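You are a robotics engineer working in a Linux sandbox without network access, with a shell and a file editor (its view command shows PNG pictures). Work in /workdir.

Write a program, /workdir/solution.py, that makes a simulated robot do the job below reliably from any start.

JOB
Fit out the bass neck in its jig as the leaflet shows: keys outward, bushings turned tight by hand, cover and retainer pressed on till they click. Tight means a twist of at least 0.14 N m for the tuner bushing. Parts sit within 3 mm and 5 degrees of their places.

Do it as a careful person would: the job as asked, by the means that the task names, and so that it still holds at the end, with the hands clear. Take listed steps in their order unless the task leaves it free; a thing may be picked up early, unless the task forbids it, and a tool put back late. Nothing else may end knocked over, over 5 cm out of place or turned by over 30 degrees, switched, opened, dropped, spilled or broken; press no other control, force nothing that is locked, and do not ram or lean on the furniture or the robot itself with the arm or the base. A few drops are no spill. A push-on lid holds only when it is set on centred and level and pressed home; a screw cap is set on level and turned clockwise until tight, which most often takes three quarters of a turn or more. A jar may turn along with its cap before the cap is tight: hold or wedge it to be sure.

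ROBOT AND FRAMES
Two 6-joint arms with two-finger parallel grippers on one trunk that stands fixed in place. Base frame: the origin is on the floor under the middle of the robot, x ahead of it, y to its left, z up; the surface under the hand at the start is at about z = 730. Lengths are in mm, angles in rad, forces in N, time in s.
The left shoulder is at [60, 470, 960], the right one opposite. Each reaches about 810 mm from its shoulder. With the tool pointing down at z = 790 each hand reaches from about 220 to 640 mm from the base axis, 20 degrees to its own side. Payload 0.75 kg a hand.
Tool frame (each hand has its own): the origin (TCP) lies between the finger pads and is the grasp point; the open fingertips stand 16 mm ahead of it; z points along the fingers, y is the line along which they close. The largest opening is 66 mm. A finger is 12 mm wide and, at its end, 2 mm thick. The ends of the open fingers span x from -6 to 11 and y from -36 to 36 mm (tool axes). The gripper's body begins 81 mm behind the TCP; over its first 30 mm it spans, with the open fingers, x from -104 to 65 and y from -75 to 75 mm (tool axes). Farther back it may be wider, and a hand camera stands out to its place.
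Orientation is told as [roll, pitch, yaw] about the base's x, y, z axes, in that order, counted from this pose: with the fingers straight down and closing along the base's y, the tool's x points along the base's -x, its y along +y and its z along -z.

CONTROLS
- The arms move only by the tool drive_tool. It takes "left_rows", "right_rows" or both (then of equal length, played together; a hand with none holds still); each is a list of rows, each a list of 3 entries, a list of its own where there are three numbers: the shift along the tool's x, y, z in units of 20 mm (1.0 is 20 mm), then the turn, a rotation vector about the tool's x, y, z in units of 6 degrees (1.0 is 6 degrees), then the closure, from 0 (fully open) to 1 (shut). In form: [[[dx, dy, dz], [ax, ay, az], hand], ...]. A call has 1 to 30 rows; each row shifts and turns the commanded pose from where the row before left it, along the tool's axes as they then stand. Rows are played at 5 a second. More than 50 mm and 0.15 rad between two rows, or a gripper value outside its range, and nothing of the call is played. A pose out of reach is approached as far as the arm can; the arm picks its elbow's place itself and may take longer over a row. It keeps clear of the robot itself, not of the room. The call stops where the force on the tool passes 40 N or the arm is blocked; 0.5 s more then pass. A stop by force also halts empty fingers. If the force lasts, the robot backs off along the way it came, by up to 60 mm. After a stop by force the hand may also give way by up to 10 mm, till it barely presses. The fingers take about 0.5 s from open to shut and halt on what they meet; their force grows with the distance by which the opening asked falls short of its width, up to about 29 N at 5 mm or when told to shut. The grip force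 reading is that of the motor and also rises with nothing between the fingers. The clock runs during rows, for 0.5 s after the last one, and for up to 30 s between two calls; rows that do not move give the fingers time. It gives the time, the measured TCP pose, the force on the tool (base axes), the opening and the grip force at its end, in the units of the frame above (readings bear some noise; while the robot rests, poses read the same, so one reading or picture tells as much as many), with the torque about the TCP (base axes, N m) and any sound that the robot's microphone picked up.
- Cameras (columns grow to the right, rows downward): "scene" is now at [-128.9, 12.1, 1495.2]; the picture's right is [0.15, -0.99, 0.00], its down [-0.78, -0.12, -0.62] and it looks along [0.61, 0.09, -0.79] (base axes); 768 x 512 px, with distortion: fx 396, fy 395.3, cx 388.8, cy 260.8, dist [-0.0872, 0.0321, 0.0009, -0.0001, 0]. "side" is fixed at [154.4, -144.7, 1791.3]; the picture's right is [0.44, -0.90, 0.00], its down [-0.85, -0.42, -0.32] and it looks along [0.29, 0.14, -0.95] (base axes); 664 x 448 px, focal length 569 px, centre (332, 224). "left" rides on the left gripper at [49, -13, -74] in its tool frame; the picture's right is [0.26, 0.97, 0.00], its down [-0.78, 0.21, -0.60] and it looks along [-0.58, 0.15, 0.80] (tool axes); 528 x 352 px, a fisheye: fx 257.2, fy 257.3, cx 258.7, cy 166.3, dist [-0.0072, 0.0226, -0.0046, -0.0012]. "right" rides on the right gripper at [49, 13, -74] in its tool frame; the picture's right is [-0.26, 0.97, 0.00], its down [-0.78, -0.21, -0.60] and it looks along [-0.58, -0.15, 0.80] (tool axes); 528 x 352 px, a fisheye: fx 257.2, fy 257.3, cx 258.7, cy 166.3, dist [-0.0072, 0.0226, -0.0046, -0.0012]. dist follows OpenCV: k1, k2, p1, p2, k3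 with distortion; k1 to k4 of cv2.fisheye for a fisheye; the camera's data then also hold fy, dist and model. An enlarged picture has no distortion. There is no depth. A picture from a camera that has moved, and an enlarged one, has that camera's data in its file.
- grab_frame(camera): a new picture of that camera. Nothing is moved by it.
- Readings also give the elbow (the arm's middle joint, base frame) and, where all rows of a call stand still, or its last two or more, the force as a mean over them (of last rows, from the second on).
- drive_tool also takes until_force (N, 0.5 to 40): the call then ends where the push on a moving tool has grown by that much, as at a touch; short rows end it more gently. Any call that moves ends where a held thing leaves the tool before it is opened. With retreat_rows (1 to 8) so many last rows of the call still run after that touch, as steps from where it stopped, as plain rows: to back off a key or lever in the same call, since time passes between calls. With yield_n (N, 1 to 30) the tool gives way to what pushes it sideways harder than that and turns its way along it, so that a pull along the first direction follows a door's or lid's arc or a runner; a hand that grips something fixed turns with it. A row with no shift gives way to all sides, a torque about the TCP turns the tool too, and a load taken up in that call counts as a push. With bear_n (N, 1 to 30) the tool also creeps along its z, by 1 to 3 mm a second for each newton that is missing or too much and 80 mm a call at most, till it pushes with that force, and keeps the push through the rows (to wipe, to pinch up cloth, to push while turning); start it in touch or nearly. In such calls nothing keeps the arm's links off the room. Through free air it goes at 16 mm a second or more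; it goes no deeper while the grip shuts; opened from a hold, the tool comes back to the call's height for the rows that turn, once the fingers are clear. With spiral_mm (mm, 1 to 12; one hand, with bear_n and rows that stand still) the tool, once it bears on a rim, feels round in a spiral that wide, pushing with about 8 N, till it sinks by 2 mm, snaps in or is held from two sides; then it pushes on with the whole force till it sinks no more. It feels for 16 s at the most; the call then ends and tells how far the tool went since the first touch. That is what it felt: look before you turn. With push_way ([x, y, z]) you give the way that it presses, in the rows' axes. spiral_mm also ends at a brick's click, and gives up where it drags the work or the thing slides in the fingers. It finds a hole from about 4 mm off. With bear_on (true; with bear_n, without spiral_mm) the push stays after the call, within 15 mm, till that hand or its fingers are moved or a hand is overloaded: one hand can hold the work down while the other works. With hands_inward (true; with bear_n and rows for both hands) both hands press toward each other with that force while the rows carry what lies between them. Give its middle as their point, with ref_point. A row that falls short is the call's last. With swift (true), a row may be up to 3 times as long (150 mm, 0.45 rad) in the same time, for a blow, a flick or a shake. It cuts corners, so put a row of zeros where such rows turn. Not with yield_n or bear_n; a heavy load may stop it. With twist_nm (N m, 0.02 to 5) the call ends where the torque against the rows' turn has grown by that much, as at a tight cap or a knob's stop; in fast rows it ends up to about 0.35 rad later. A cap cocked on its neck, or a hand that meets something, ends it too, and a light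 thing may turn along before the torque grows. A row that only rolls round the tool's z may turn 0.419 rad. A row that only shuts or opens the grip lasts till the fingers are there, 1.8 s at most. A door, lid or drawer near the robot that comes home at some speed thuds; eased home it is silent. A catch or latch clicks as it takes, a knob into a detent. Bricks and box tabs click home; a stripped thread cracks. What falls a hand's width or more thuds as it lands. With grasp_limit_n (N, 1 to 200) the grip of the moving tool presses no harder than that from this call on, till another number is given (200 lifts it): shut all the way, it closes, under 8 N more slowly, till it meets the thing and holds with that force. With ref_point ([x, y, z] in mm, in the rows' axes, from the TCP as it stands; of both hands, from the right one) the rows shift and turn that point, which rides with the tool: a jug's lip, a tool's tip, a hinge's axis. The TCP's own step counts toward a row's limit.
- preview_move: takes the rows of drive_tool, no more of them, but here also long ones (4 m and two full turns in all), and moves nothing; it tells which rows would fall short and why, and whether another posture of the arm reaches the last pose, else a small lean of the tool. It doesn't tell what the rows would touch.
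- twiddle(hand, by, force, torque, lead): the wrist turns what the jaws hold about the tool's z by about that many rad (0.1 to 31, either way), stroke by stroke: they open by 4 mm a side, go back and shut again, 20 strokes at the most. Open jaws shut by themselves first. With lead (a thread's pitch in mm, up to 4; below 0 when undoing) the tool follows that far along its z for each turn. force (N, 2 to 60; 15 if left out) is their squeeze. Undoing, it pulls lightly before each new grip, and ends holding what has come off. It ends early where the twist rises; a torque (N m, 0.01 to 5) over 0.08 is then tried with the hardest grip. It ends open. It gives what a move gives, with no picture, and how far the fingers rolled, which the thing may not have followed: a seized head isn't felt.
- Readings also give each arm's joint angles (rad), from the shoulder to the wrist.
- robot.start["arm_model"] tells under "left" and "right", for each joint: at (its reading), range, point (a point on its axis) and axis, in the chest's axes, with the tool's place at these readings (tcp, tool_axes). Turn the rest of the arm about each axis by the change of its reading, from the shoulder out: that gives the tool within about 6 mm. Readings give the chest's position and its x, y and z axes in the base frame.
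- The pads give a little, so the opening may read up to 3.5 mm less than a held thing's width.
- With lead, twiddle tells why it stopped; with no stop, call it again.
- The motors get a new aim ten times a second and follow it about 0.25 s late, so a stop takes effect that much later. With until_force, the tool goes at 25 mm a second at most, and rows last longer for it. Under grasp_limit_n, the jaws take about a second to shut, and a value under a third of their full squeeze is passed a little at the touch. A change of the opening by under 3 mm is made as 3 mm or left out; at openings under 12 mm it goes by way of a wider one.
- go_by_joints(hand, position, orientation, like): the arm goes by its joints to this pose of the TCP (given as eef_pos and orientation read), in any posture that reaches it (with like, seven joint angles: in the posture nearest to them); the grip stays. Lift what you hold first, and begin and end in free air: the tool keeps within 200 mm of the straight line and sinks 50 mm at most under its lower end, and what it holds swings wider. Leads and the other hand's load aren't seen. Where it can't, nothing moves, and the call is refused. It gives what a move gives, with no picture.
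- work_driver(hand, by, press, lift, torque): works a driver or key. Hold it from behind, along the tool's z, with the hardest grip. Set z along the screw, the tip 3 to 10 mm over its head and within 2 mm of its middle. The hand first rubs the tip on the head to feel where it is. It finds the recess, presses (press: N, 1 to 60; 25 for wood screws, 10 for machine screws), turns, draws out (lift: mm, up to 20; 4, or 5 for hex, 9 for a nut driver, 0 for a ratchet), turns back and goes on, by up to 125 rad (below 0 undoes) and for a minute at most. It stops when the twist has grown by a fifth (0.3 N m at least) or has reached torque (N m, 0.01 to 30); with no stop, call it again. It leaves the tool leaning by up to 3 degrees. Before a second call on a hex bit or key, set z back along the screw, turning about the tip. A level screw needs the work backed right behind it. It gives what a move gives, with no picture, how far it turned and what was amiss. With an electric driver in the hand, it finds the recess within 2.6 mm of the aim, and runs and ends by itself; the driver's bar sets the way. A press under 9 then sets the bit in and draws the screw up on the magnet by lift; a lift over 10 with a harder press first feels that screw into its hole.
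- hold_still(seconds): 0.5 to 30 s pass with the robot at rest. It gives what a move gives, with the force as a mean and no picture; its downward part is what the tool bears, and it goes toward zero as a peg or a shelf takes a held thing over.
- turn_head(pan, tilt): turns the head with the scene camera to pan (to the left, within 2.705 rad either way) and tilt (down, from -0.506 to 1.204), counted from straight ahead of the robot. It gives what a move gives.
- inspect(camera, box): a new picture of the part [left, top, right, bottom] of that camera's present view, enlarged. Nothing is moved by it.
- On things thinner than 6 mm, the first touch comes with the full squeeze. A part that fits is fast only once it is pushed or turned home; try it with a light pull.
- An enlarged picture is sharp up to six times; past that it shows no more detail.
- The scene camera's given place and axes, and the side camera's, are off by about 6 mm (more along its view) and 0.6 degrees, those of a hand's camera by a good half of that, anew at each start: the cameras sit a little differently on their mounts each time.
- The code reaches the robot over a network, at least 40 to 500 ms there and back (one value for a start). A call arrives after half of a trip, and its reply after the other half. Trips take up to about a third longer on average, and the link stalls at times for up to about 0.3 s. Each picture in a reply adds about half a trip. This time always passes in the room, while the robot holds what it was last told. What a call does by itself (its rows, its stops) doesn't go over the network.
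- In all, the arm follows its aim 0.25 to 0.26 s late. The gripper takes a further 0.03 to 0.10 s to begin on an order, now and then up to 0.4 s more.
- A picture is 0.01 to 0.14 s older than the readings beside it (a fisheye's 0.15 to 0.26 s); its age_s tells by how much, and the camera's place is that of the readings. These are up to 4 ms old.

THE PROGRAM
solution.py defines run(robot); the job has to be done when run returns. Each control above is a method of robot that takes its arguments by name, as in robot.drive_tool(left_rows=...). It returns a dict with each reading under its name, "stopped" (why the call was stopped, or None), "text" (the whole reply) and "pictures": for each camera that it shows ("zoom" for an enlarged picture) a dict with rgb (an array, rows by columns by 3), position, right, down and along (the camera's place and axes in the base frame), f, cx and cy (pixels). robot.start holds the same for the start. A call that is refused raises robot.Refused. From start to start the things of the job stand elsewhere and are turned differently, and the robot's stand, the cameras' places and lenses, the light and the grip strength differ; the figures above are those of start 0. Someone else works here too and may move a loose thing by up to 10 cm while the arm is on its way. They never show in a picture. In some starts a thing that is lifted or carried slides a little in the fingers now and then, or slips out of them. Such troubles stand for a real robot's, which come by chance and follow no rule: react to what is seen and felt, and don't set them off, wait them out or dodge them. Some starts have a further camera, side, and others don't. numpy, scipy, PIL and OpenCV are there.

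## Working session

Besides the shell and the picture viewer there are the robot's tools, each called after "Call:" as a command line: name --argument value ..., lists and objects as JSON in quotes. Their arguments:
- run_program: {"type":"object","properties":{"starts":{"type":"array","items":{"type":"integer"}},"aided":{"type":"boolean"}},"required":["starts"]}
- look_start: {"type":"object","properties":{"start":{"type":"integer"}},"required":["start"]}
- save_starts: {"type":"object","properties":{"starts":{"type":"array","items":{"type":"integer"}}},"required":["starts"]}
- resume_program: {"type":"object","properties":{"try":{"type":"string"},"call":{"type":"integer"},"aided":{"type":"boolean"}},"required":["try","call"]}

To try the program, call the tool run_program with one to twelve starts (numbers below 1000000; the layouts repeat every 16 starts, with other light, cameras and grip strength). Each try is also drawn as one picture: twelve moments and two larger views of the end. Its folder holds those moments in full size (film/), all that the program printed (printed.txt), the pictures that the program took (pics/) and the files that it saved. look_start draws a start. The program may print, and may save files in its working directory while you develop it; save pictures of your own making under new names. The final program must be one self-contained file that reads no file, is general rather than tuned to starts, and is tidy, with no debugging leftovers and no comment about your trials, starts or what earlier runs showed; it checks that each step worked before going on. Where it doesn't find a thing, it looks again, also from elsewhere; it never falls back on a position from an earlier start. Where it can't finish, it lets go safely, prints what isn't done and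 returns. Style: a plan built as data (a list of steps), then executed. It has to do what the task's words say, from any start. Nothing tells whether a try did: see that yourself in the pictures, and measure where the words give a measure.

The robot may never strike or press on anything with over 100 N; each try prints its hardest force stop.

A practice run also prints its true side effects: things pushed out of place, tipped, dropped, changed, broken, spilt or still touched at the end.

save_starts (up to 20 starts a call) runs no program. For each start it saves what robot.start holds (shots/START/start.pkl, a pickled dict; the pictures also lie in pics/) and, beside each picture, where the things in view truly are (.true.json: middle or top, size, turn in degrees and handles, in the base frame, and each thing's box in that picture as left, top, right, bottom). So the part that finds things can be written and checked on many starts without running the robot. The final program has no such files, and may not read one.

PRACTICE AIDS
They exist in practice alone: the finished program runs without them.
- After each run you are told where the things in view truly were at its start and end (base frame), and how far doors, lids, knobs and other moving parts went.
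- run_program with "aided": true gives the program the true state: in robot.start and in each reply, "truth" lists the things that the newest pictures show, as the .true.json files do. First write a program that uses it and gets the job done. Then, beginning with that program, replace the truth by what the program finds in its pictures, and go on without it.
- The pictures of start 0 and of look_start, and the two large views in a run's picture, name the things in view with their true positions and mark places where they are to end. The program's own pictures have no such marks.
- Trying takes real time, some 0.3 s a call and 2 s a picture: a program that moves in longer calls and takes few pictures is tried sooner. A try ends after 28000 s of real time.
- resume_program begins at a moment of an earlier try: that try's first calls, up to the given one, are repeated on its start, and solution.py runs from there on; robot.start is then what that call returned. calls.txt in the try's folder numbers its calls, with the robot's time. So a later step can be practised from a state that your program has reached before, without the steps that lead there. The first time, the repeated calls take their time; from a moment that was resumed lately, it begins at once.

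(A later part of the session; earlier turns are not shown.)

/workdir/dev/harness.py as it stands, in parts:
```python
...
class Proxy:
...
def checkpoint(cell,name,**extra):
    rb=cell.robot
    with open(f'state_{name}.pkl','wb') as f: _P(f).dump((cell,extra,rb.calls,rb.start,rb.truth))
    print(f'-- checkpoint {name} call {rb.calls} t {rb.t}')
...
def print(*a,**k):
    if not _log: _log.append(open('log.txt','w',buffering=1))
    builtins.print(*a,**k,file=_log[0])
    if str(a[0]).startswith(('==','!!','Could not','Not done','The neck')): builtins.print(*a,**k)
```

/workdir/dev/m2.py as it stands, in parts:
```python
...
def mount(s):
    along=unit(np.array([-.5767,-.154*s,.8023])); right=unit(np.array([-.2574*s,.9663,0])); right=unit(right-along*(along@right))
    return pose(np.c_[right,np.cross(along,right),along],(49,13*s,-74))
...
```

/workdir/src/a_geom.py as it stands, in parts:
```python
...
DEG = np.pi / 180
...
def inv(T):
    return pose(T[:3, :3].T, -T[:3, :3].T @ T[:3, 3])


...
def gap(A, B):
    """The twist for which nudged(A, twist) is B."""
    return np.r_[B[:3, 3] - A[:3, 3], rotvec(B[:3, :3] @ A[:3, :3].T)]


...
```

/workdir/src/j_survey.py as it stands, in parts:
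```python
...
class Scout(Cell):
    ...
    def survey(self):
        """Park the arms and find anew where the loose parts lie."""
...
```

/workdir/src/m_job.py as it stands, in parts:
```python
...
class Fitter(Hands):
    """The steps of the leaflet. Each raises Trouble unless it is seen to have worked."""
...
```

View /tmp/a.png

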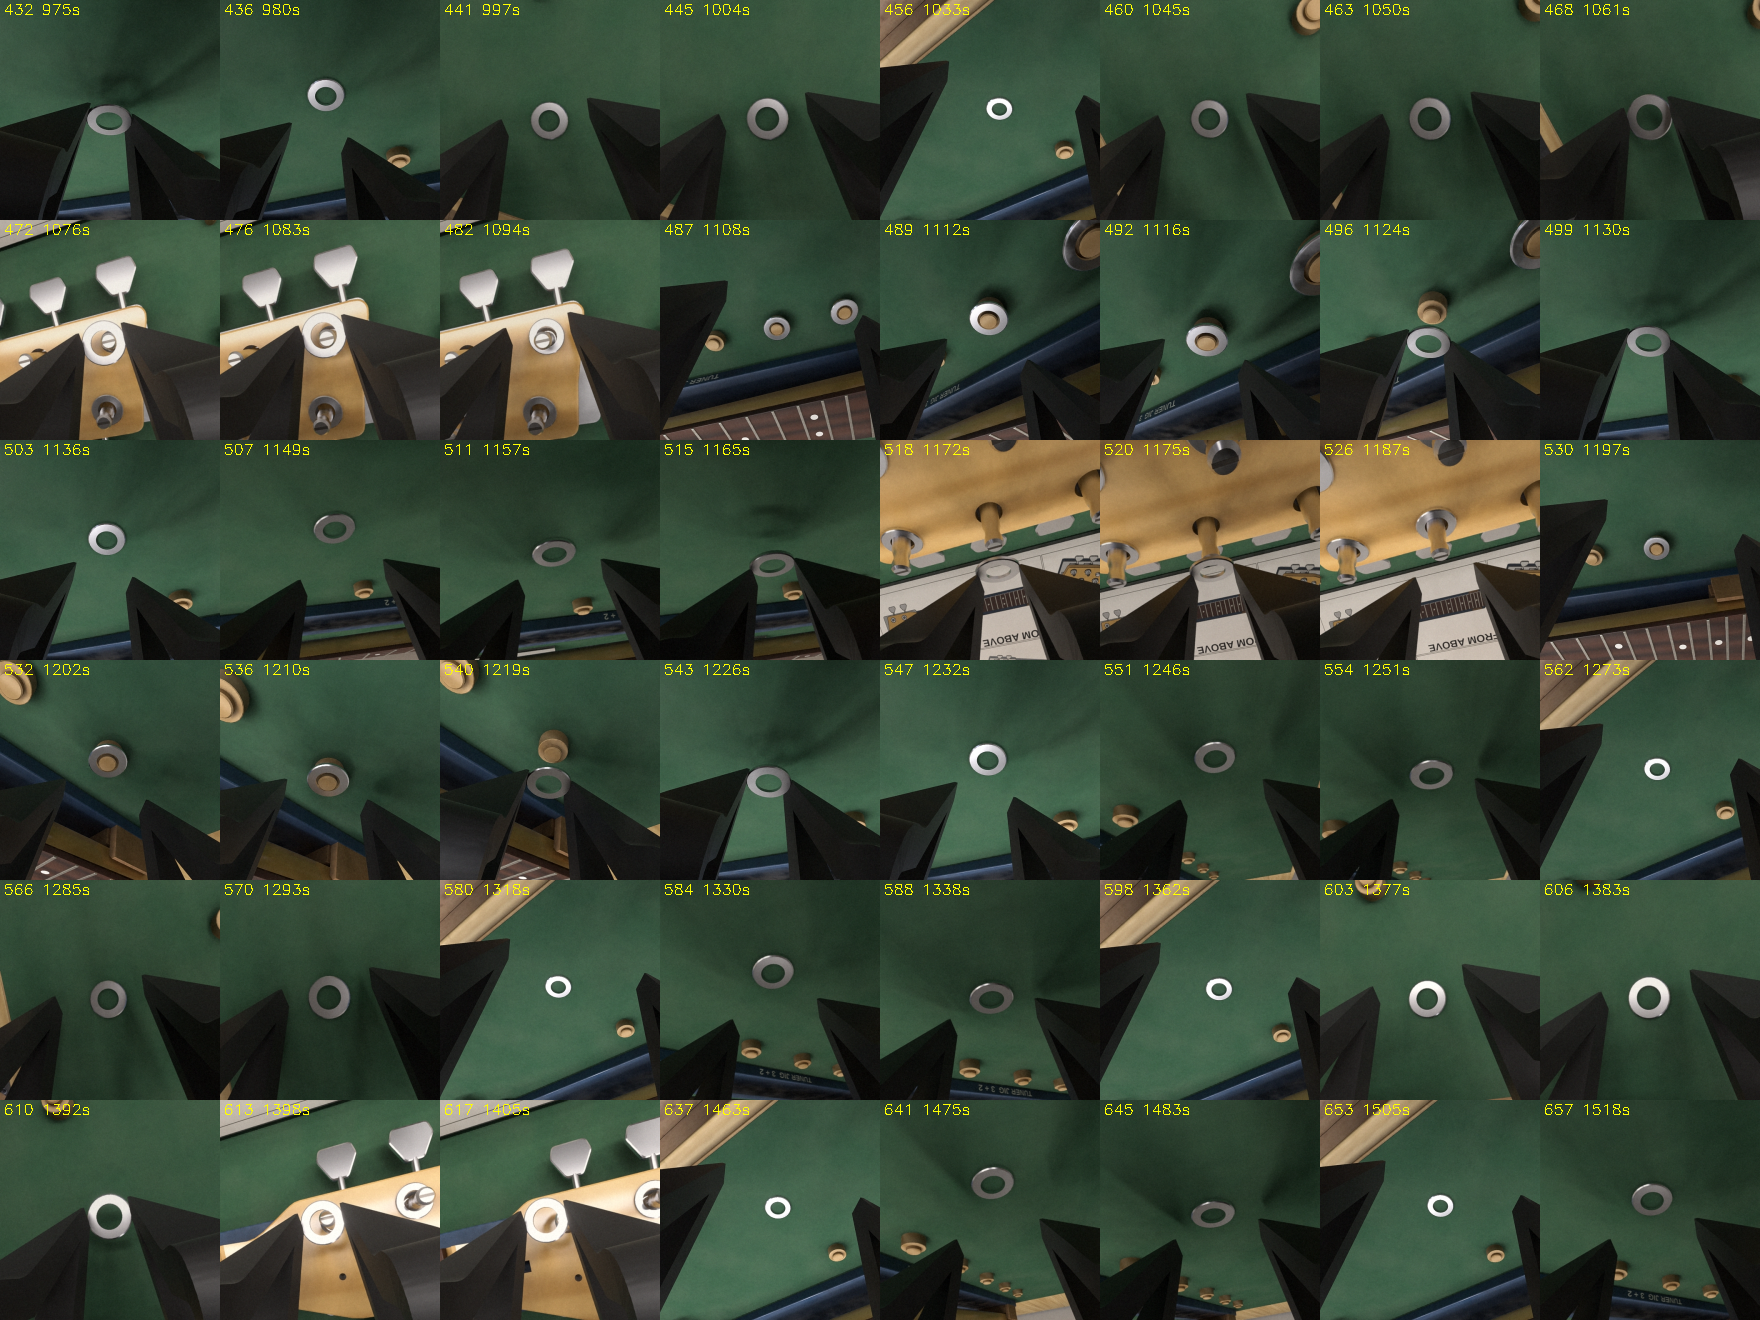

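```bash
cd /workdir; dev/pv 067_start548 46,50,52,54,56,58,60,62,66,68,70,74,76,78,80,110,128,132,134,138,144,146,148,150,152,276,280,283,290,292,296,306 8 230; cat > dev/e33.py <<'E'
def run(robot):
    rb=Proxy(robot); f=Fitter(rb); f.survey(); checkpoint(f,'0')
    for a in f.arms.values(): print(a.hand,'base',six(gap(inv(f.kit_place),a.base)),'joints',f.belief[a.hand,'joints']/DEG,'mount',six(gap(mount(a.hand),f.belief[a.hand,'mount'])))
    print('== done',rb.calls)
E
dev/mk dev/e33.py
```

```text
[46, 50, 52, 54, 56, 58, 60, 62, 66, 68, 70, 74, 76, 78, 80, 110, 128, 132, 134, 138, 144, 146, 148, 150, 152, 276, 280, 283, 290, 292, 296, 306]
```

View /tmp/a.png

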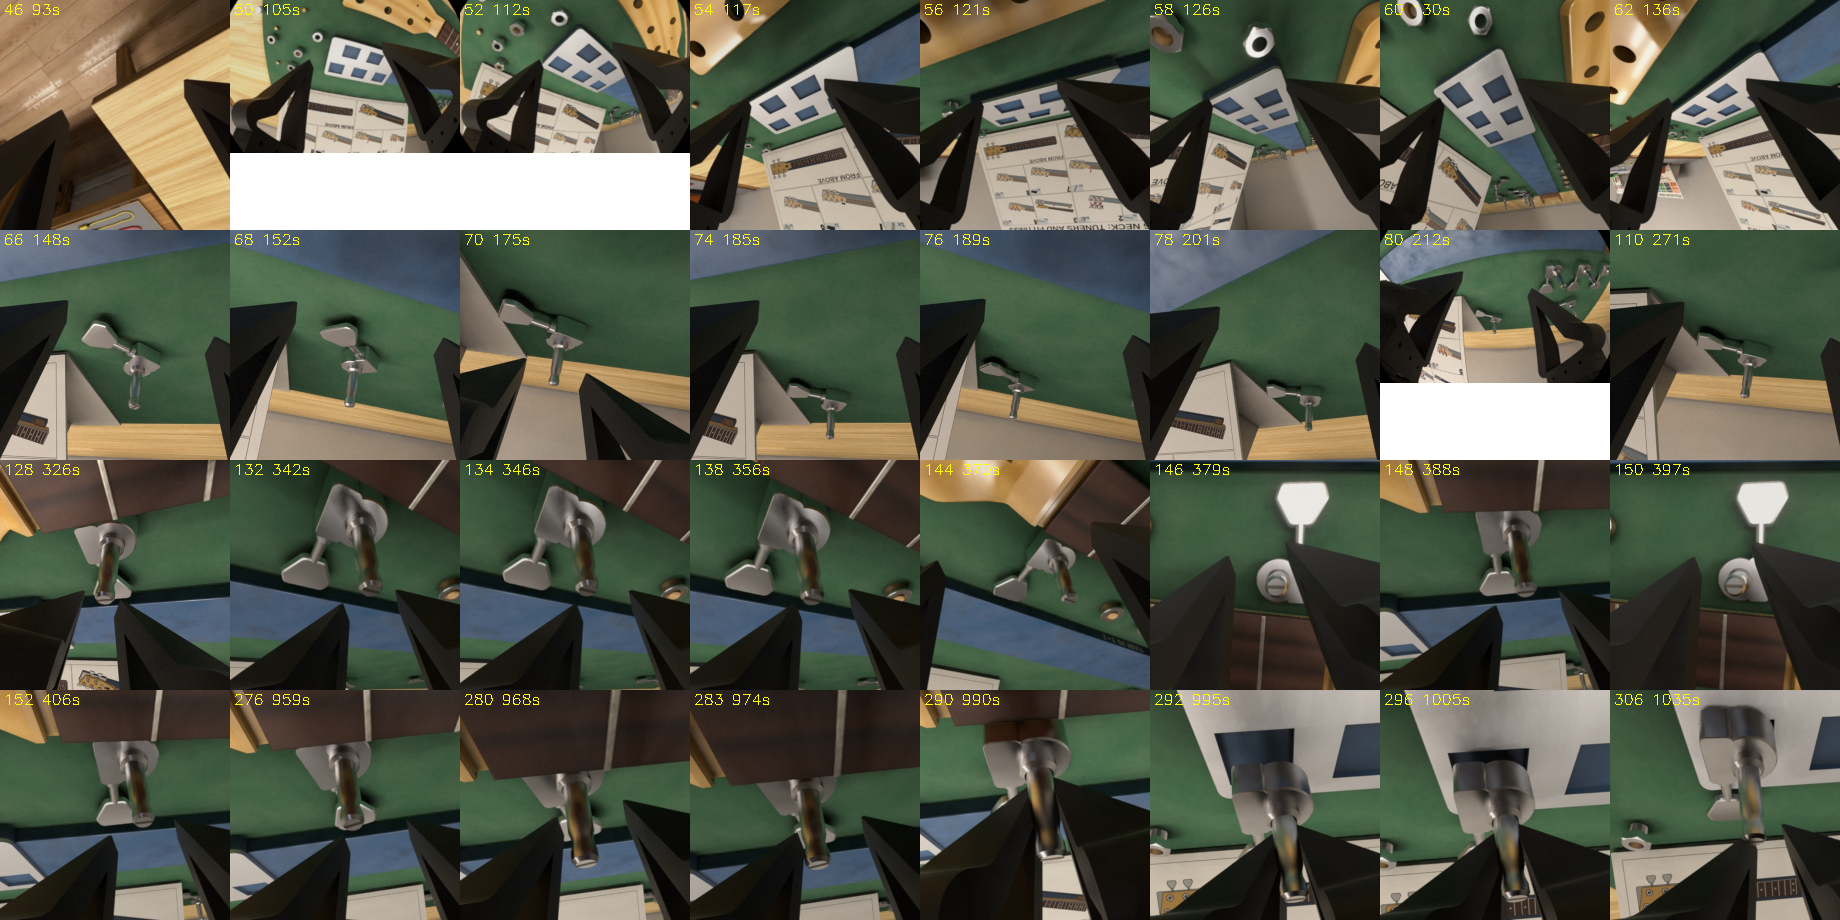

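Call:
run_program --starts '[548]'

```text
start 548: the program ran to its end; ended at 141 s after 62 calls; force stops 0; side effects: none; picture: runs/068_start548/film.png
truly, at the start (base frame, mm): bass neck middle [444.0, 95.0, 753.0], turned -90.0 degrees; bass tuner middle [690.0, 390.0, 766.0], turned -90.0 degrees; tuner washer middle [516.0, 325.0, 749.0], turned -90.0 degrees; bass tuner middle [690.0, 328.0, 766.0], turned -90.0 degrees; tuner washer middle [516.0, 269.0, 749.0], turned -90.0 degrees; bass tuner middle [690.0, 266.0, 766.0], turned -90.0 degrees; tuner washer middle [516.0, 213.0, 749.0], turned -90.0 degrees; bass tuner middle [708.0, 141.0, 766.0], turned 133.0 degrees; tuner washer middle [516.0, 157.0, 749.0], turned -90.0 degrees; bass tuner middle [775.0, 313.0, 766.0], turned -152.0 degrees; tuner washer middle [516.0, 101.0, 749.0], turned -90.0 degrees; bone nut middle [412.0, -385.0, 744.0], turned 50.0 degrees; tuner bushing middle [552.0, -262.0, 748.0], turned 85.0 degrees; tuner bushing middle [575.0, -360.0, 748.0], turned 145.0 degrees; tuner bushing middle [597.0, -297.0, 748.0], turned -90.0 degrees; tuner bushing middle [639.0, -313.0, 748.0], turned 105.0 degrees
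truly, at the end (base frame, mm): bass neck middle [444.0, 95.0, 753.0], turned -90.0 degrees; bass tuner middle [690.0, 390.0, 766.0], turned -90.0 degrees; tuner washer middle [516.0, 325.0, 749.0], turned -90.0 degrees; bass tuner middle [690.0, 328.0, 766.0], turned -90.0 degrees; tuner washer middle [516.0, 269.0, 749.0], turned -90.0 degrees; bass tuner middle [690.0, 266.0, 766.0], turned -90.0 degrees; tuner washer middle [516.0, 213.0, 749.0], turned -90.0 degrees; bass tuner middle [708.0, 141.0, 766.0], turned 133.0 degrees; tuner washer middle [516.0, 157.0, 749.0], turned -90.0 degrees; bass tuner middle [775.0, 313.0, 766.0], turned -152.0 degrees; tuner washer middle [516.0, 101.0, 749.0], turned -90.0 degrees; bone nut middle [412.0, -385.0, 744.0], turned 50.0 degrees; tuner bushing middle [552.0, -262.0, 748.0], turned 85.0 degrees; tuner bushing middle [575.0, -360.0, 748.0], turned 145.0 degrees; tuner bushing middle [597.0, -297.0, 748.0], turned -90.0 degrees; tuner bushing middle [639.0, -313.0, 748.0], turned 105.0 degrees
== done 62
```

```bash
cd /workdir; cat runs/068_start548/log.txt | cut -c1-260; dev/ov 068 30 62; cat src/c_view.py | sed -n 95,175p; cat src/f_belief.py
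```

```text
  [29] grip 66 -> 66.0 0.0
  [32] look l kit:0.68/983
  [34] look l kit:0.76/1390
  [36] look l kit:0.79/2170
  [38] look l kit:0.77/1397
  [40] look l kit:0.81/1922
  [42] look l kit:0.82/1631
  [44] look l kit:0.65/2215
  [45] grip 66 -> 66.0 0.1
  [50] look r kit:0.86/1417
  [52] look r kit:0.88/1681
  [54] look r kit:0.84/1708
  [56] look r kit:0.32/1681!
  [58] look r kit:0.75/1701
  [60] look r kit:0.85/1899
  [62] look r kit:0.64/1748
[62] t=139.6 survey cpu 37 neck [0.09 -0.01 0.00 | 0.0 0.0 -0.0]
     tuner 201*@(263,46,0) 192*@(330,218,-0) 184*@(245,233,0) 179*@(245,171,0) 137*@(245,295,0)
     washer 120*@(72,6,8) 109*@(72,118,8) 99*@(72,62,8) 95*@(72,174,8) 95*@(72,230,8)
     bushing 162*@(130,-455,-0) 162*@(194,-408,-0) 162*@(107,-357,-0) 130*@(152,-392,-0) 48*@(240,-392,-0)
     nut 133*@(-32,-480,-0)
     cover 78*@(-1,-430,-0)
     retainer 44*@(81,-493,0)
-- checkpoint 0 call 62 t 139.6
left base [8.33 -6.50 4.80 | -0.3 0.0 0.4] joints [-0.5   0.18 -0.28  2.19  2.27 -5.22] mount [-0.08 -3.19 -1.57 | 0.3 -0.2 0.3]
right base [14.24 -27.40 15.39 | -1.0 0.8 -3.1] joints [ 3.81  0.81 -1.56  0.31  1.56 -2.74] mount [-4.35 1.00 15.74 | 0.2 -0.3 1.8]
== done 62
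[32, 34, 36, 38, 40, 42, 44, 50, 52, 54, 56, 58, 60, 62]
        stride = len(rows) // most + 1
        rows = rows[::stride]
        self.view, self.points, self.bright = view, rows[:, :3], rows[:, 14]
        world = apply(T, self.points)
        self.uv = view.project(world)
        tangents = view.project(world + rows[:, 3:6] @ T[:3, :3].T * 0.1) - self.uv
        self.normals = unit(tangents)[:, ::-1] * (1, -1)
        self.span = np.linalg.norm(tangents, axis=1) * 10 * rows[:, 13] * stride
        slopes = np.stack([((view.project(world + 0.1 * e) - self.uv) * self.normals).sum(1) * 10
                           for e in np.eye(3)], 1)
        self.scale = np.linalg.norm(slopes, axis=1)
        self.jacobian = np.c_[slopes, np.cross(world - T[:3, 3], slopes)]
        self.offsets = self.strength = np.zeros((0, 1))

    def search(self, reach):
        if len(self.uv):
            self.offsets, self.strength = self.view.edges(self.uv, self.normals, self.bright, int(reach))
        return self

    def moved(self, T):
        return ((self.view.project(apply(T, self.points)) - self.uv) * self.normals).sum(1)

    def pull(self, moved, blur):
        """For each point: how far its edge lies, and how sure that match is."""
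        misses = self.offsets - moved[:, None]
        weights = self.strength * np.exp(-0.5 * (misses / blur[:, None]) ** 2)
        total = weights.sum(1)
        return (weights * misses).sum(1) / (total + 1e-9), total / (total + 0.15)

    def support(self):
        """Per point, how well an edge of the picture backs it up (0 to 1)."""
        self.search(3)
        slack = np.hypot(0.9, 0.25 * self.scale)
        return (self.strength * np.exp(-0.5 * (self.offsets / slack[:, None]) ** 2)).max(1)


class Fit:
    """A pose, what the edges alone tell about it, the share of them found and their length."""

    def __init__(self, T, information, score, span):
        self.T, self.information, self.score, self.span = T, information, score, span


def rate(traces):
    """The share of the traced edges that the pictures back up, and their length."""
    span = sum(trace.span.sum() for trace in traces)
    return (sum(trace.support() @ trace.span for trace in traces) / span if span else 0.0), span


def refine(views, shape, T, prior, cov, others=(), blurs=(4.0, 2.0, 1.0), noise=0.12):
    """Draw a shape from the pose T onto the pictures' edges; prior and cov tell what is expected."""
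    def traces():
        return [trace for trace in (Trace(view, shape, T, others) for view in views) if len(trace.uv)]

    firmness = np.linalg.inv(cov)
    for blur in blurs:
        searched = [trace.search(2.5 * blur + 2) for trace in traces()]
        for _ in range(4):
            information, drive = np.zeros((6, 6)), firmness @ gap(T, prior)
            for trace in searched:
                miss, sure = trace.pull(trace.moved(T), np.hypot(blur, 0.2 * trace.scale))
                weight = sure * trace.span / 12 / (0.15 * blur ** 2 + (noise * trace.scale) ** 2)
                information += trace.jacobian.T @ (trace.jacobian * weight[:, None])
                drive += trace.jacobian.T @ (weight * miss)
            T = nudged(T, 1.3 * np.linalg.solve(firmness + information, drive))
    return Fit(T, information, *rate(traces()))


def match(view, shape, prior, cov, others=(), tries=24):
    """The best fit near the expected pose, from as many first guesses as its doubt calls for."""
    trace = Trace(view, shape, prior, others)
    if trace.span.sum() < 30:
        return Fit(prior, np.zeros((6, 6)), 0.0, 0.0)
    doubt = np.sqrt(np.average(((trace.jacobian @ cov) * trace.jacobian).sum(1), weights=trace.span))
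    blurs = [b for b in (12.0, 8.0, 5.0, 3.0) if b < 1.5 * doubt][-4:] + [2.0, 1.0]
    guesses = np.random.default_rng(0).multivariate_normal(np.zeros(6), cov, int(np.clip(doubt - 2, 0, tries)))
    fits = [refine([view], shape, nudged(prior, guess), prior, 3 * cov, others, blurs)
            for guess in [np.zeros(6), *guesses]]
    firmness = np.linalg.inv(cov)
    return max(fits, key=lambda fit: fit.score * min(1.0, 1.3 * fit.span / trace.span.sum())
               - 0.002 * gap(prior, fit.T) @ firmness @ gap(prior, fit.T))
# -------------------------------------------------------------------- belief


class Belief:
    """Poses and errors, six numbers each, that are estimated together by a Kalman filter."""

    def __init__(self):
        self.values, self.slots, self.cov = {}, {}, np.zeros((0, 0))

    def __getitem__(self, key):
        return self.values[key]

    def set(self, key, value, cov):
        if key not in self.slots:
            self.slots[key] = slice(len(self.cov), len(self.cov) + 6)
            self.cov = np.pad(self.cov, (0, 6))
        self.values[key] = np.array(value, float)
        self.fade(key, 0.0, cov)

    def forget(self, key):
        gone = np.r_[self.slots.pop(key)]
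        del self.values[key]
        self.cov = np.delete(np.delete(self.cov, gone, 0), gone, 1)
        self.slots = {key: slice(6 * k, 6 * k + 6) for k, key in enumerate(self.slots)}

    def fade(self, key, kept, cov):
        """Keep only a share of what is known about an entry, and add new doubt."""
        slot = self.slots[key]
        self.cov[slot] *= kept
        self.cov[:, slot] *= kept
        self.cov[slot, slot] += cov

    def matrix(self, slopes):
        H = np.zeros((6, len(self.cov)))
        for key, slope in slopes.items():
            H[:, self.slots[key]] = slope
        return H

    def doubt(self, slopes):
        """The covariance of a twist that depends on the entries by these slopes."""
        H = self.matrix(slopes)
        return H @ self.cov @ H.T

    def learn(self, slopes, information, drive):
        H = self.matrix(slopes)
        gain = self.cov @ H.T @ np.linalg.inv(np.eye(6) + information @ H @ self.cov @ H.T)
        change = gain @ drive
        self.cov = self.cov - gain @ information @ H @ self.cov
        self.cov = (self.cov + self.cov.T) / 2
        for key, slot in self.slots.items():
            value = self.values[key]
            self.values[key] = nudged(value, change[slot]) if value.ndim == 2 else value + change[slot]
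```

View /tmp/a.png

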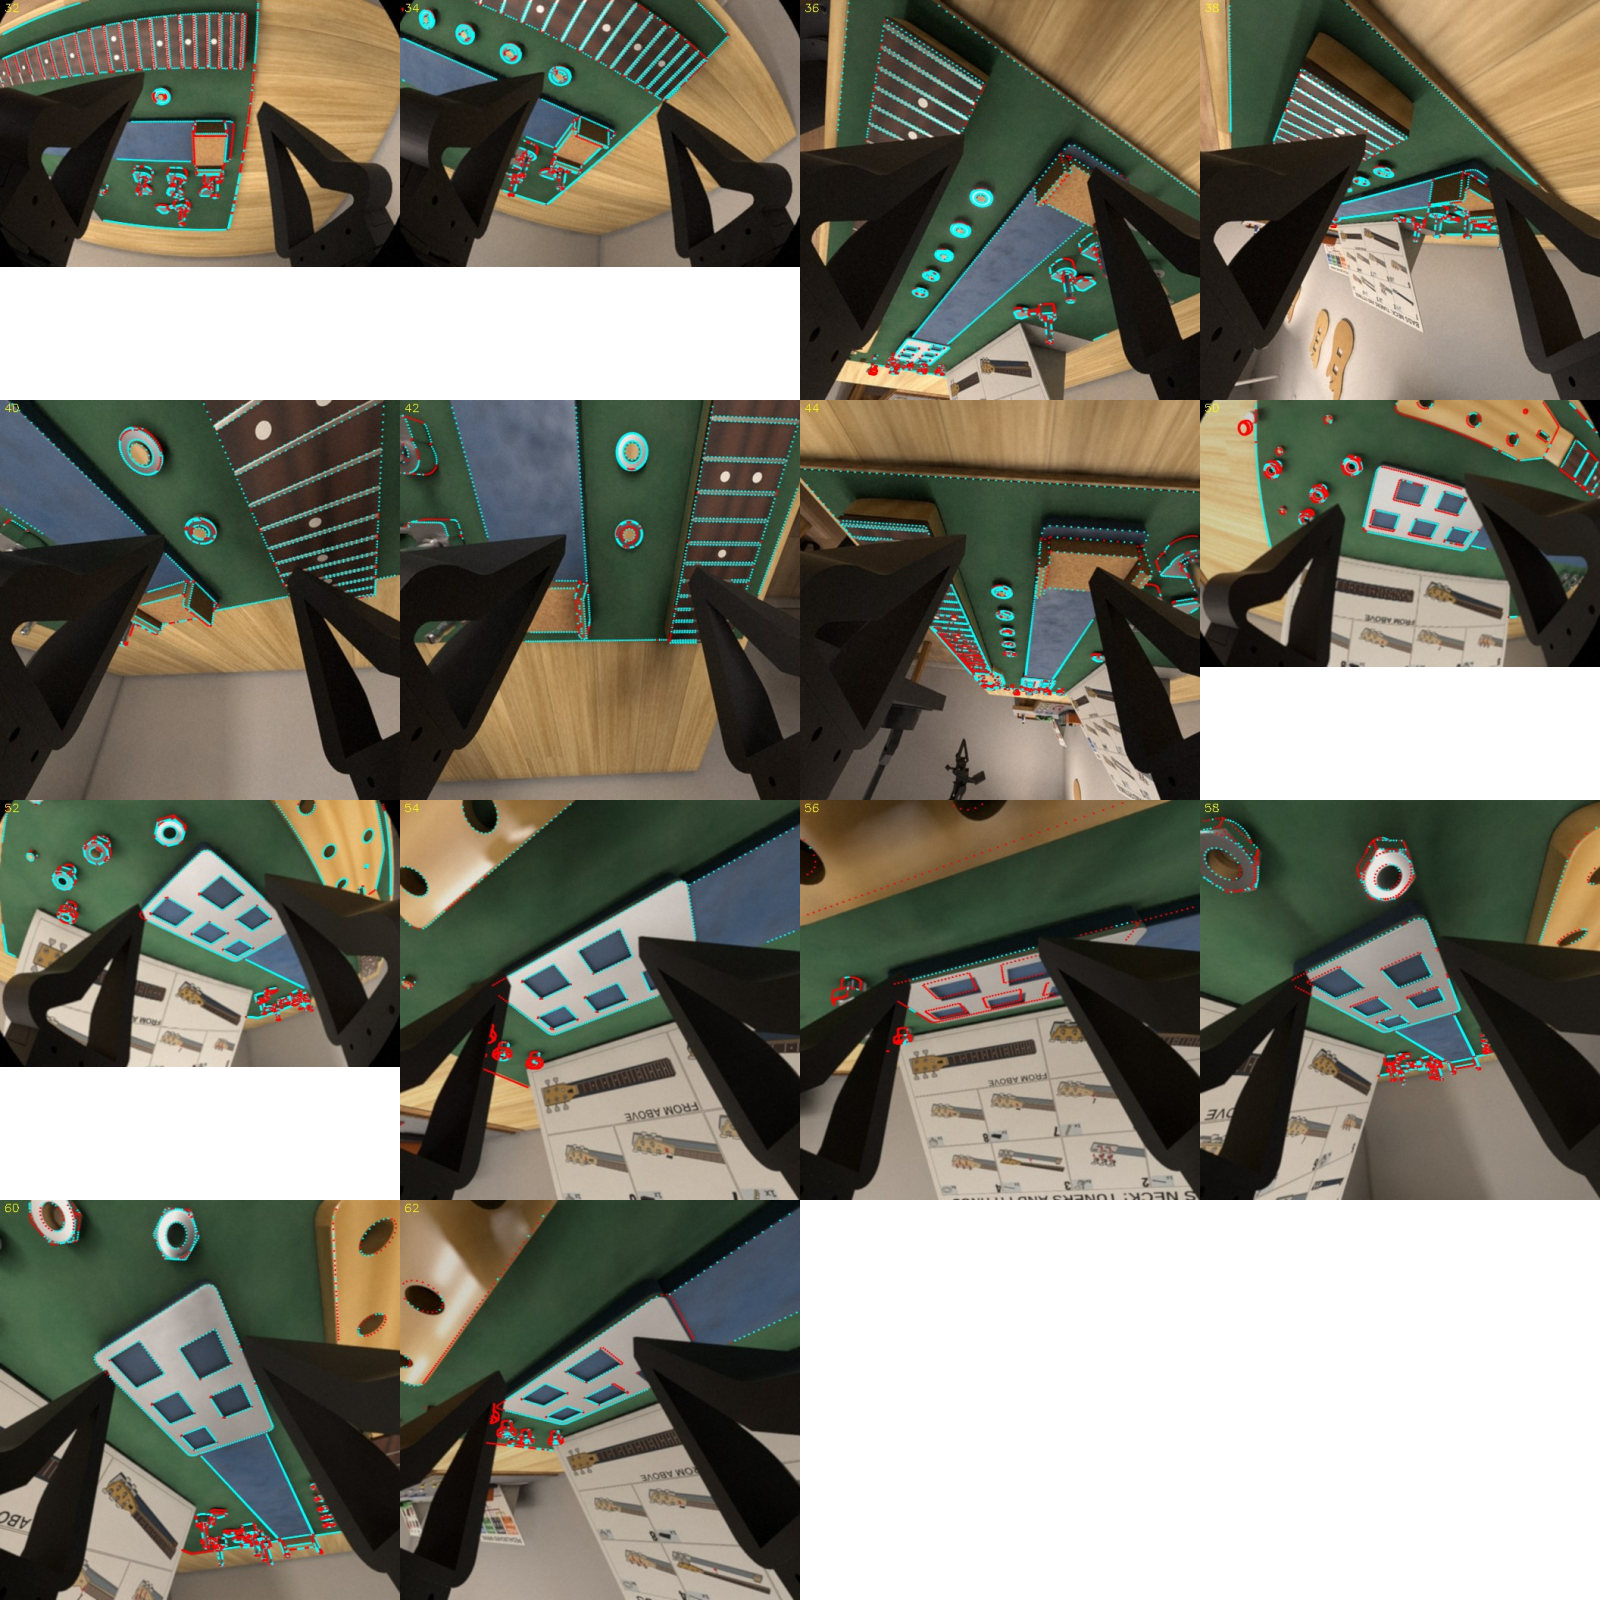

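```bash
cd /workdir; cat src/h_cell.py; cat dev/e33.py; cat dev/mk; cat dev/final; ls tries 2>/dev/null | tail -5; ls
```

```text
# ------------------------------------------------------------ the workplace

PARKING = {"left": tool_at((300, 600, 950), 0.3), "right": tool_at((300, -640, 950), -0.3)}
LANDMARKS = {"left": np.array([JIG_X - 60, 270, 20]), "right": np.array([JIG_X, -270, 16])}
# Ways to cross the table: at least so high, and drawn in so far toward the shoulder.
DETOURS = ((-50, 0), (70, 0), (100, 0), (100, 70), (140, 0), (140, 70), (140, 140),
           (200, 0), (200, 70), (200, 140), (280, 0), (280, 100))
# The least share of its edges by which a thing is recognised.
FAINTEST = {"neck": 0.55, "tuner": 0.34, "washer": 0.4, "bushing": 0.33, "nut": 0.4, "cover": 0.4, "retainer": 0.3}
LEEWAY = 3.5
ASTRAY = spread(2.2, 1.5, 0.2, 0.4)
STANCES = ((130, 0, 0), (100, 30, 10), (80, -60, 0), (70, -30, 40), (70, 60, 35), (70, 90, -10), (80, -90, 20))


def fingers_at(width, sort=""):
    """Each finger's shape with its pose in the tool's frame."""
    return [(SHAPES[sort + "finger"], at(0, width / 2, 0)), (SHAPES[sort + "thumb"], at(0, -width / 2, 0))]


def hand_at(width):
    return fingers_at(width, "padded ") + [(SHAPES["palm"], np.eye(4))]


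def backed(tool, height):
    """A tool's pose raised in the way that keeps a part midway between its fingers."""
    return shifted(tool, height * unit(Z - tool[:3, 1] * tool[2, 1]))


def room_between(one, T, two, U, cap):
    """About how far apart two shapes are at these poses, if less than cap."""
    if length(apply(T, one.middle) - apply(U, two.middle)) > one.radius + two.radius + cap:
        return cap
    relative = inv(U) @ T
    cap = two.clearance(apply(relative, one.corners), cap).min()
    return one.clearance(apply(inv(relative), two.corners), cap).min()


class Thing:
    """Something whose pose the belief holds: in the kit's frame, or in that of the hand that has it."""

    def __init__(self, kind, belief, T, cov):
        self.kind, self.shape, self.belief = kind, SHAPES[kind], belief
        self.fitted = self.sure = False
        self.put(T, cov)

    def put(self, T, cov, holder=None):
        self.holder = holder
        self.belief.set(self, T, cov)

    @property
    def T(self):
        return self.holder.tool @ self.belief[self] if self.holder else self.belief[self]

    @property
    def centre(self):
        return apply(self.T, self.shape.middle)


class Cell:
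    """The robot with what it knows of the kit."""

    def __init__(self, robot):
        self.robot, self.belief = robot, Belief()
        self.arms = {hand: Arm(robot, hand, self.belief) for hand in SIDE}
        self.kit = Thing("kit", self.belief, np.eye(4), spread(0.03, 0.03, 0.01, 0.01))
        self.things, self.kit_place, self.grips_tried = [self.kit], None, []

    @property
    def clicks(self):
        """How many parts have been heard to click in, and not to pop out again."""
        return sum(arm.clicks for arm in self.arms.values())

    def parts(self, kind, fitted=False):
        return [thing for thing in self.things if thing.kind == kind and thing.fitted == fitted]

    def room(self, tool, width, own=None, carried=False, cap=25.0):
        """How near a hand comes to anything but its own part, which it may be carrying."""
        movers = hand_at(width) + ([(own.shape, self.belief[own])] if carried else [])
        for thing in self.things:
            if thing is not own:
                T = thing.T
                for shape, place in movers:
                    cap = room_between(shape, tool @ place, thing.shape, T, cap)
        return cap

    def leeway(self, tool, width, part):
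        """The most room that the fingers can have on their way round a part, with the opening and the shift for it."""
        best, sideways = (-np.inf,), unit(np.cross(tool[:3, 1], Z))
        for aside, more in itertools.product((0, 1.5, -1.5), (20, 15, 10, 7)):
            opening = min(OPENING, width + more)
            room = self.room(shifted(backed(tool, 4), aside * sideways), opening, part, cap=LEEWAY) - 0.4 * abs(aside)
            best = max(best, (room, opening, aside * sideways), key=lambda option: option[0])
            if room >= LEEWAY:
                break
        return best

    def clearance(self, points, own, cap):
        """How far each of these points, which lie close together, is from all but one thing, if less than cap."""
        return np.min([thing.shape.clearance(apply(inv(thing.T), points), cap) for thing in self.things
                       if thing is not own and length(thing.centre - points[0]) < thing.shape.radius + 70], 0)

    def roomy(self, places, part):
        """The poses of those level places that have room for a part."""
        probes = np.vstack([ring(circle(r, n=16), h) for r in (1.0, 12.0, 24.0) for h in (8.0, 25.0)])
        return [at(*place) for place in places if self.clearance(probes + place, part, 8.0).min() > 6]

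    def travel(self, arm, T, step=45.0):
        """Take a hand to T by the lowest way that is clear, after the other has made room."""
        for other in self.arms.values():
            if other is not arm and not other.parked:
                self.park(other)
        self.cross(arm, T, step)
        arm.parked = False

    def park(self, arm):
        if self.kit_place is not None:
            self.cross(arm, arm.base @ PARKING[arm.hand])
        arm.jump(arm.base @ PARKING[arm.hand])
        arm.parked = True

    def park_both(self):
        for arm in self.arms.values():
            if not arm.parked:
                self.park(arm)

    def allow_drift(self, size):
        """The mat and what is fitted may have crept by about so many millimetres."""
        for arm in self.arms.values():
            self.belief.fade((arm.hand, "base"), 1.0, about(np.zeros(3), arm.base, np.array([1, 1, 0.1, 0, 0, 0.1]) * size))
        for thing in self.things:
            if thing.fitted:
                self.belief.fade(thing, 1.0, spread(0.15, 0.1, 0.02, 0.03))

    def cross(self, arm, T, step=45.0):
        def room(tool):
            return self.room(tool, arm.width, arm.held, bool(arm.held))

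        ends = [arm.tool, T]
        least = [room(end) - 1.0 for end in ends]
        rises = [next((h for h in range(0, 60, 8) if room(shifted(end, h * Z)) > 14), 60) for end in ends]
        near = length(gap(*ends) * (1, 1, 0, 100, 100, 100)) < 8
        best = (-np.inf, None)
        for level, pull in DETOURS:
            first, last = [arm.raised(end, max(rise * (not near), level - end[2, 3])) for end, rise in zip(ends, rises)]
            inner = [arm.raised(arm.place_of(first + share * (last - first)), 0.0, pull) for share in (0.25, 0.75) if pull]
            corners = [arm.q, first, *inner, last, arm.joints(T)]
            path = arm.paced(corners, 20.0)
            spare = elbow_room(arm.hand, path).min() - min(7, *elbow_room(arm.hand, path[[0, -1]]))
            for tool in map(arm.place_of, path):
                need = min([20.0] + [start + 0.15 * length(tool[:3, 3] - end[:3, 3]) for start, end in zip(least, ends)])
                spare = min(spare, room(tool) - need)
                if spare < best[0] + 0.5:
                    break
            else:
                best = (spare, corners)
            if spare >= 0:
                break
        arm.follow(arm.paced(best[1], step))
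        if not arm.synced:
            arm.jump(T)

    def easiest(self, arms, poses_for, fits):
        """The arm and pose that cost least, of those that pass a test; poses_for gives an arm's poses and costs."""
        options = []
        for arm in arms:
            poses, costs = poses_for(arm)
            options += [(cost, arm, T) for T, cost in zip(poses, costs + arm.strain(poses) + arm.parked) if cost < np.inf]
        for _, arm, T in sorted(options, key=lambda option: option[0]):
            if fits(T):
                return arm, T
        raise Trouble("a place is out of reach")

    def vantage(self, target, distance=60.0, swing=0.0, tilt=-10.0, arms=None, lowest=0.0):
        """An arm and a clear pose from which its camera looks at a point, if possible swung and tilted so."""
        def poses_for(arm):
            grid = np.array(list(itertools.product(range(-90, 91, 15), range(-30, 56, 5), (0, 30, 70))))
            poses = [tool_at(target, arm.heading(target) + a * DEG, b * DEG) @ at(20 + 0.4 * (distance + c), 0, -distance - c)
                     for a, b, c in grid]
            return np.array(poses), (((grid - (swing, tilt, 0)) / (30, 15, 25)) ** 2).sum(1)

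        return self.easiest(arms or self.arms.values(), poses_for,
                            lambda T: self.room(shifted(T, -lowest * Z), OPENING) > 18)

    def hand_view(self, arm, target, size):
        """A picture from a hand's camera: so many pixels round a target, enlarged, or with no size, all."""
        if size is None:
            reply = self.robot.grab_frame(camera=arm.hand)
        else:
            whole = View(self.robot.start["pictures"][arm.hand])
            whole.T = arm.tool @ self.belief[arm.hand, "mount"]
            middle = np.clip(whole.project(target), size / 2, whole.size - size / 2)
            box = np.r_[middle - size / 2, middle + size / 2].round().astype(int)
            reply = self.robot.inspect(camera=arm.hand, box=box.tolist())
        return self.placed(View(next(iter(reply["pictures"].values()))), arm)

    def placed(self, view, arm):
        nominal = chain(arm.hand, arm.q)[0] @ mount(arm.hand)
        view.arm, view.turn = arm, pose(nominal[:3, :3].T @ view.T[:3, :3])
        self.aim_view(view)
        return view

    def aim_view(self, view):
        """Give a hand's picture its best known pose and blank out the fingers."""
        arm = view.arm
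        view.T = arm.tool @ self.belief[arm.hand, "mount"] @ view.turn
        view.blind[:] = 0
        for shape, place in fingers_at(arm.width):
            for _, _, corners in shape.solids:
                view.blank(apply(arm.tool @ place, corners))

    def seen_slopes(self, view, thing):
        """How the place at which a view shows a thing depends on the entries of the belief."""
        arm, point = view.arm, thing.T[:3, 3]
        slopes = {thing: both(thing.holder.tool[:3, :3]) if thing.holder else np.eye(6),
                  (arm.hand, "mount"): -carry(view.eye, point) @ both(arm.tool[:3, :3])}
        for mover, sign in ((arm, -1), (thing.holder, 1)):
            for key, slope in (mover.slopes(point) if mover else {}).items():
                slopes[key] = slopes.get(key, 0) + sign * slope
        return slopes

    def measure(self, view, thing, least, slide=None, shape=None, slider=None):
        """Look for a thing where it is expected, and learn from it. If it fits badly there, look as far off
        as it, or another entry of the belief, may have slid."""
        slopes, prior, slider = self.seen_slopes(view, thing), thing.T, slider or thing
        cov = self.belief.doubt(slopes) + spread(0.03, 0.03, 0.01, 0.01)
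        others = [(other.shape, other.T) for other in self.things if other is not thing]
        fit = match(view, shape or thing.shape, prior, cov, others)
        if slide is not None and fit.score < 0.85 and (slider is thing or fit.span > 350):
            wider = cov + slopes[slider] @ slide @ slopes[slider].T
            other = match(view, thing.shape, prior, wider, others)
            if other.score > (max(least, fit.score + 0.07) if slider is thing else max(0.72, fit.score + 0.12)):
                fit, cov = other, wider
                self.belief.fade(slider, 1.0, slide)
        fit.found = fit.score > least and fit.span > 120
        if fit.found:
            ray, error = np.r_[fit.T[:3, 3] - view.eye, 0, 0, 0], 0.15 / thing.shape.radius
            trust = np.linalg.inv(np.eye(6) + fit.information @ (np.outer(ray, ray) + np.diag([0, 0, 0, 9, 9, 1])) * error ** 2)
            drive = (fit.information + np.linalg.inv(3 * cov)) @ gap(prior, fit.T)
            self.belief.learn(slopes, trust @ fit.information, trust @ drive)
            self.aim_view(view)
        return fit

    def bearings(self, arm, target, size=220, but=None):
        """Take a picture toward a point and learn from the fixed things in it where the hand is."""
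        view = self.hand_view(arm, target, size)
        doubt = ASTRAY
        for thing in self.things:
            near = thing.kind == "tuner" and thing.fitted and length((thing.T[:3, 3] - target)[:2]) < 20
            if (near or thing.kind in ("kit", "neck")) and thing is not but:
                fit = self.measure(view, thing, 0.55, None if near else doubt, slider=(arm.hand, "local"))
                doubt = None if fit.score > 0.75 and fit.span > 350 else doubt
        return view

    def look(self, arm, target, part, slide=None, size=220):
        """Whether a picture toward a point shows the part."""
        view = self.bearings(arm, target, size, part)
        return self.measure(view, part, FAINTEST[part.kind], slide).found

    def face(self, target, *stance, arms=None):
        """Take a hand to a vantage on a point."""
        arm, T = self.vantage(target, *stance, arms=arms)
        arm.closure = 0.0
        self.travel(arm, T)
        return arm

    def visit(self, target, *stance, arms=None, size=220):
        return self.bearings(self.face(target, *stance, arms=arms), target, size)

    def measure_fingers(self, arm):
        """Learn from the open fingers how the camera sits on the hand."""
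        shape = joined(fingers_at(arm.width))
        view = self.hand_view(arm, apply(arm.tool, (2, 0, 0)), 264)
        view.T, view.blind[:] = self.belief[arm.hand, "mount"] @ view.turn, 0
        slopes = {(arm.hand, "mount"): -carry(view.eye, np.zeros(3))}
        cov = self.belief.doubt(slopes)
        fit = max((refine([view], shape, at(*shift), np.eye(4), cov, blurs=(8.0, 4.0, 2.0, 1.0))
                   for shift in itertools.product((-3.5, 0, 3.5), repeat=3)), key=lambda fit: fit.score)
        self.belief.learn(slopes, fit.information, (fit.information + np.linalg.inv(cov)) @ gap(np.eye(4), fit.T))

    def orient(self, arm):
        """Learn an arm's errors by looking at the jig and the neck from many sides."""
        scene = joined([(thing.shape, thing.T) for thing in self.things if thing.kind in ("kit", "neck")])
        target, found = LANDMARKS[arm.hand], []
        arm.start_over(inv(self.kit_place))
        arm.grip(OPENING)
        self.measure_fingers(arm)
        for stance in STANCES:
            self.face(target, *stance, arms=[arm])
            view = self.hand_view(arm, target, None if sum(found) < 2 else 340)
            found.append(self.measure(view, self.kit, 0.55, shape=scene).found)
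            if found.count(False) > 2:
                raise Trouble(f"the {arm.hand} hand's camera does not make out the jig")
        arm.oriented = True
def run(robot):
    rb=Proxy(robot); f=Fitter(rb); f.survey(); checkpoint(f,'0')
    for a in f.arms.values(): print(a.hand,'base',six(gap(inv(f.kit_place),a.base)),'joints',f.belief[a.hand,'joints']/DEG,'mount',six(gap(mount(a.hand),f.belief[a.hand,'mount'])))
    print('== done',rb.calls)
#!/bin/bash
# mk EXPERIMENT.py : solution.py = sources + harness + experiment
cd /workdir; { for f in src/[a-y]_*.py dev/harness.py "$@"; do cat $f; echo; echo; done; } > solution.py; python -c "import ast;ast.parse(open('/workdir/solution.py').read())"
#!/bin/bash
cd /workdir; python3 - <<'P'
import glob,ast
s='\n\n\n'.join(open(f).read().strip('\n') for f in sorted(glob.glob('src/[a-n]_*.py')))+'\n'
ast.parse(s); open('solution.py','w').write(s)
P
backup
dev
pics
runs
shots
solution.py
src
start0
```

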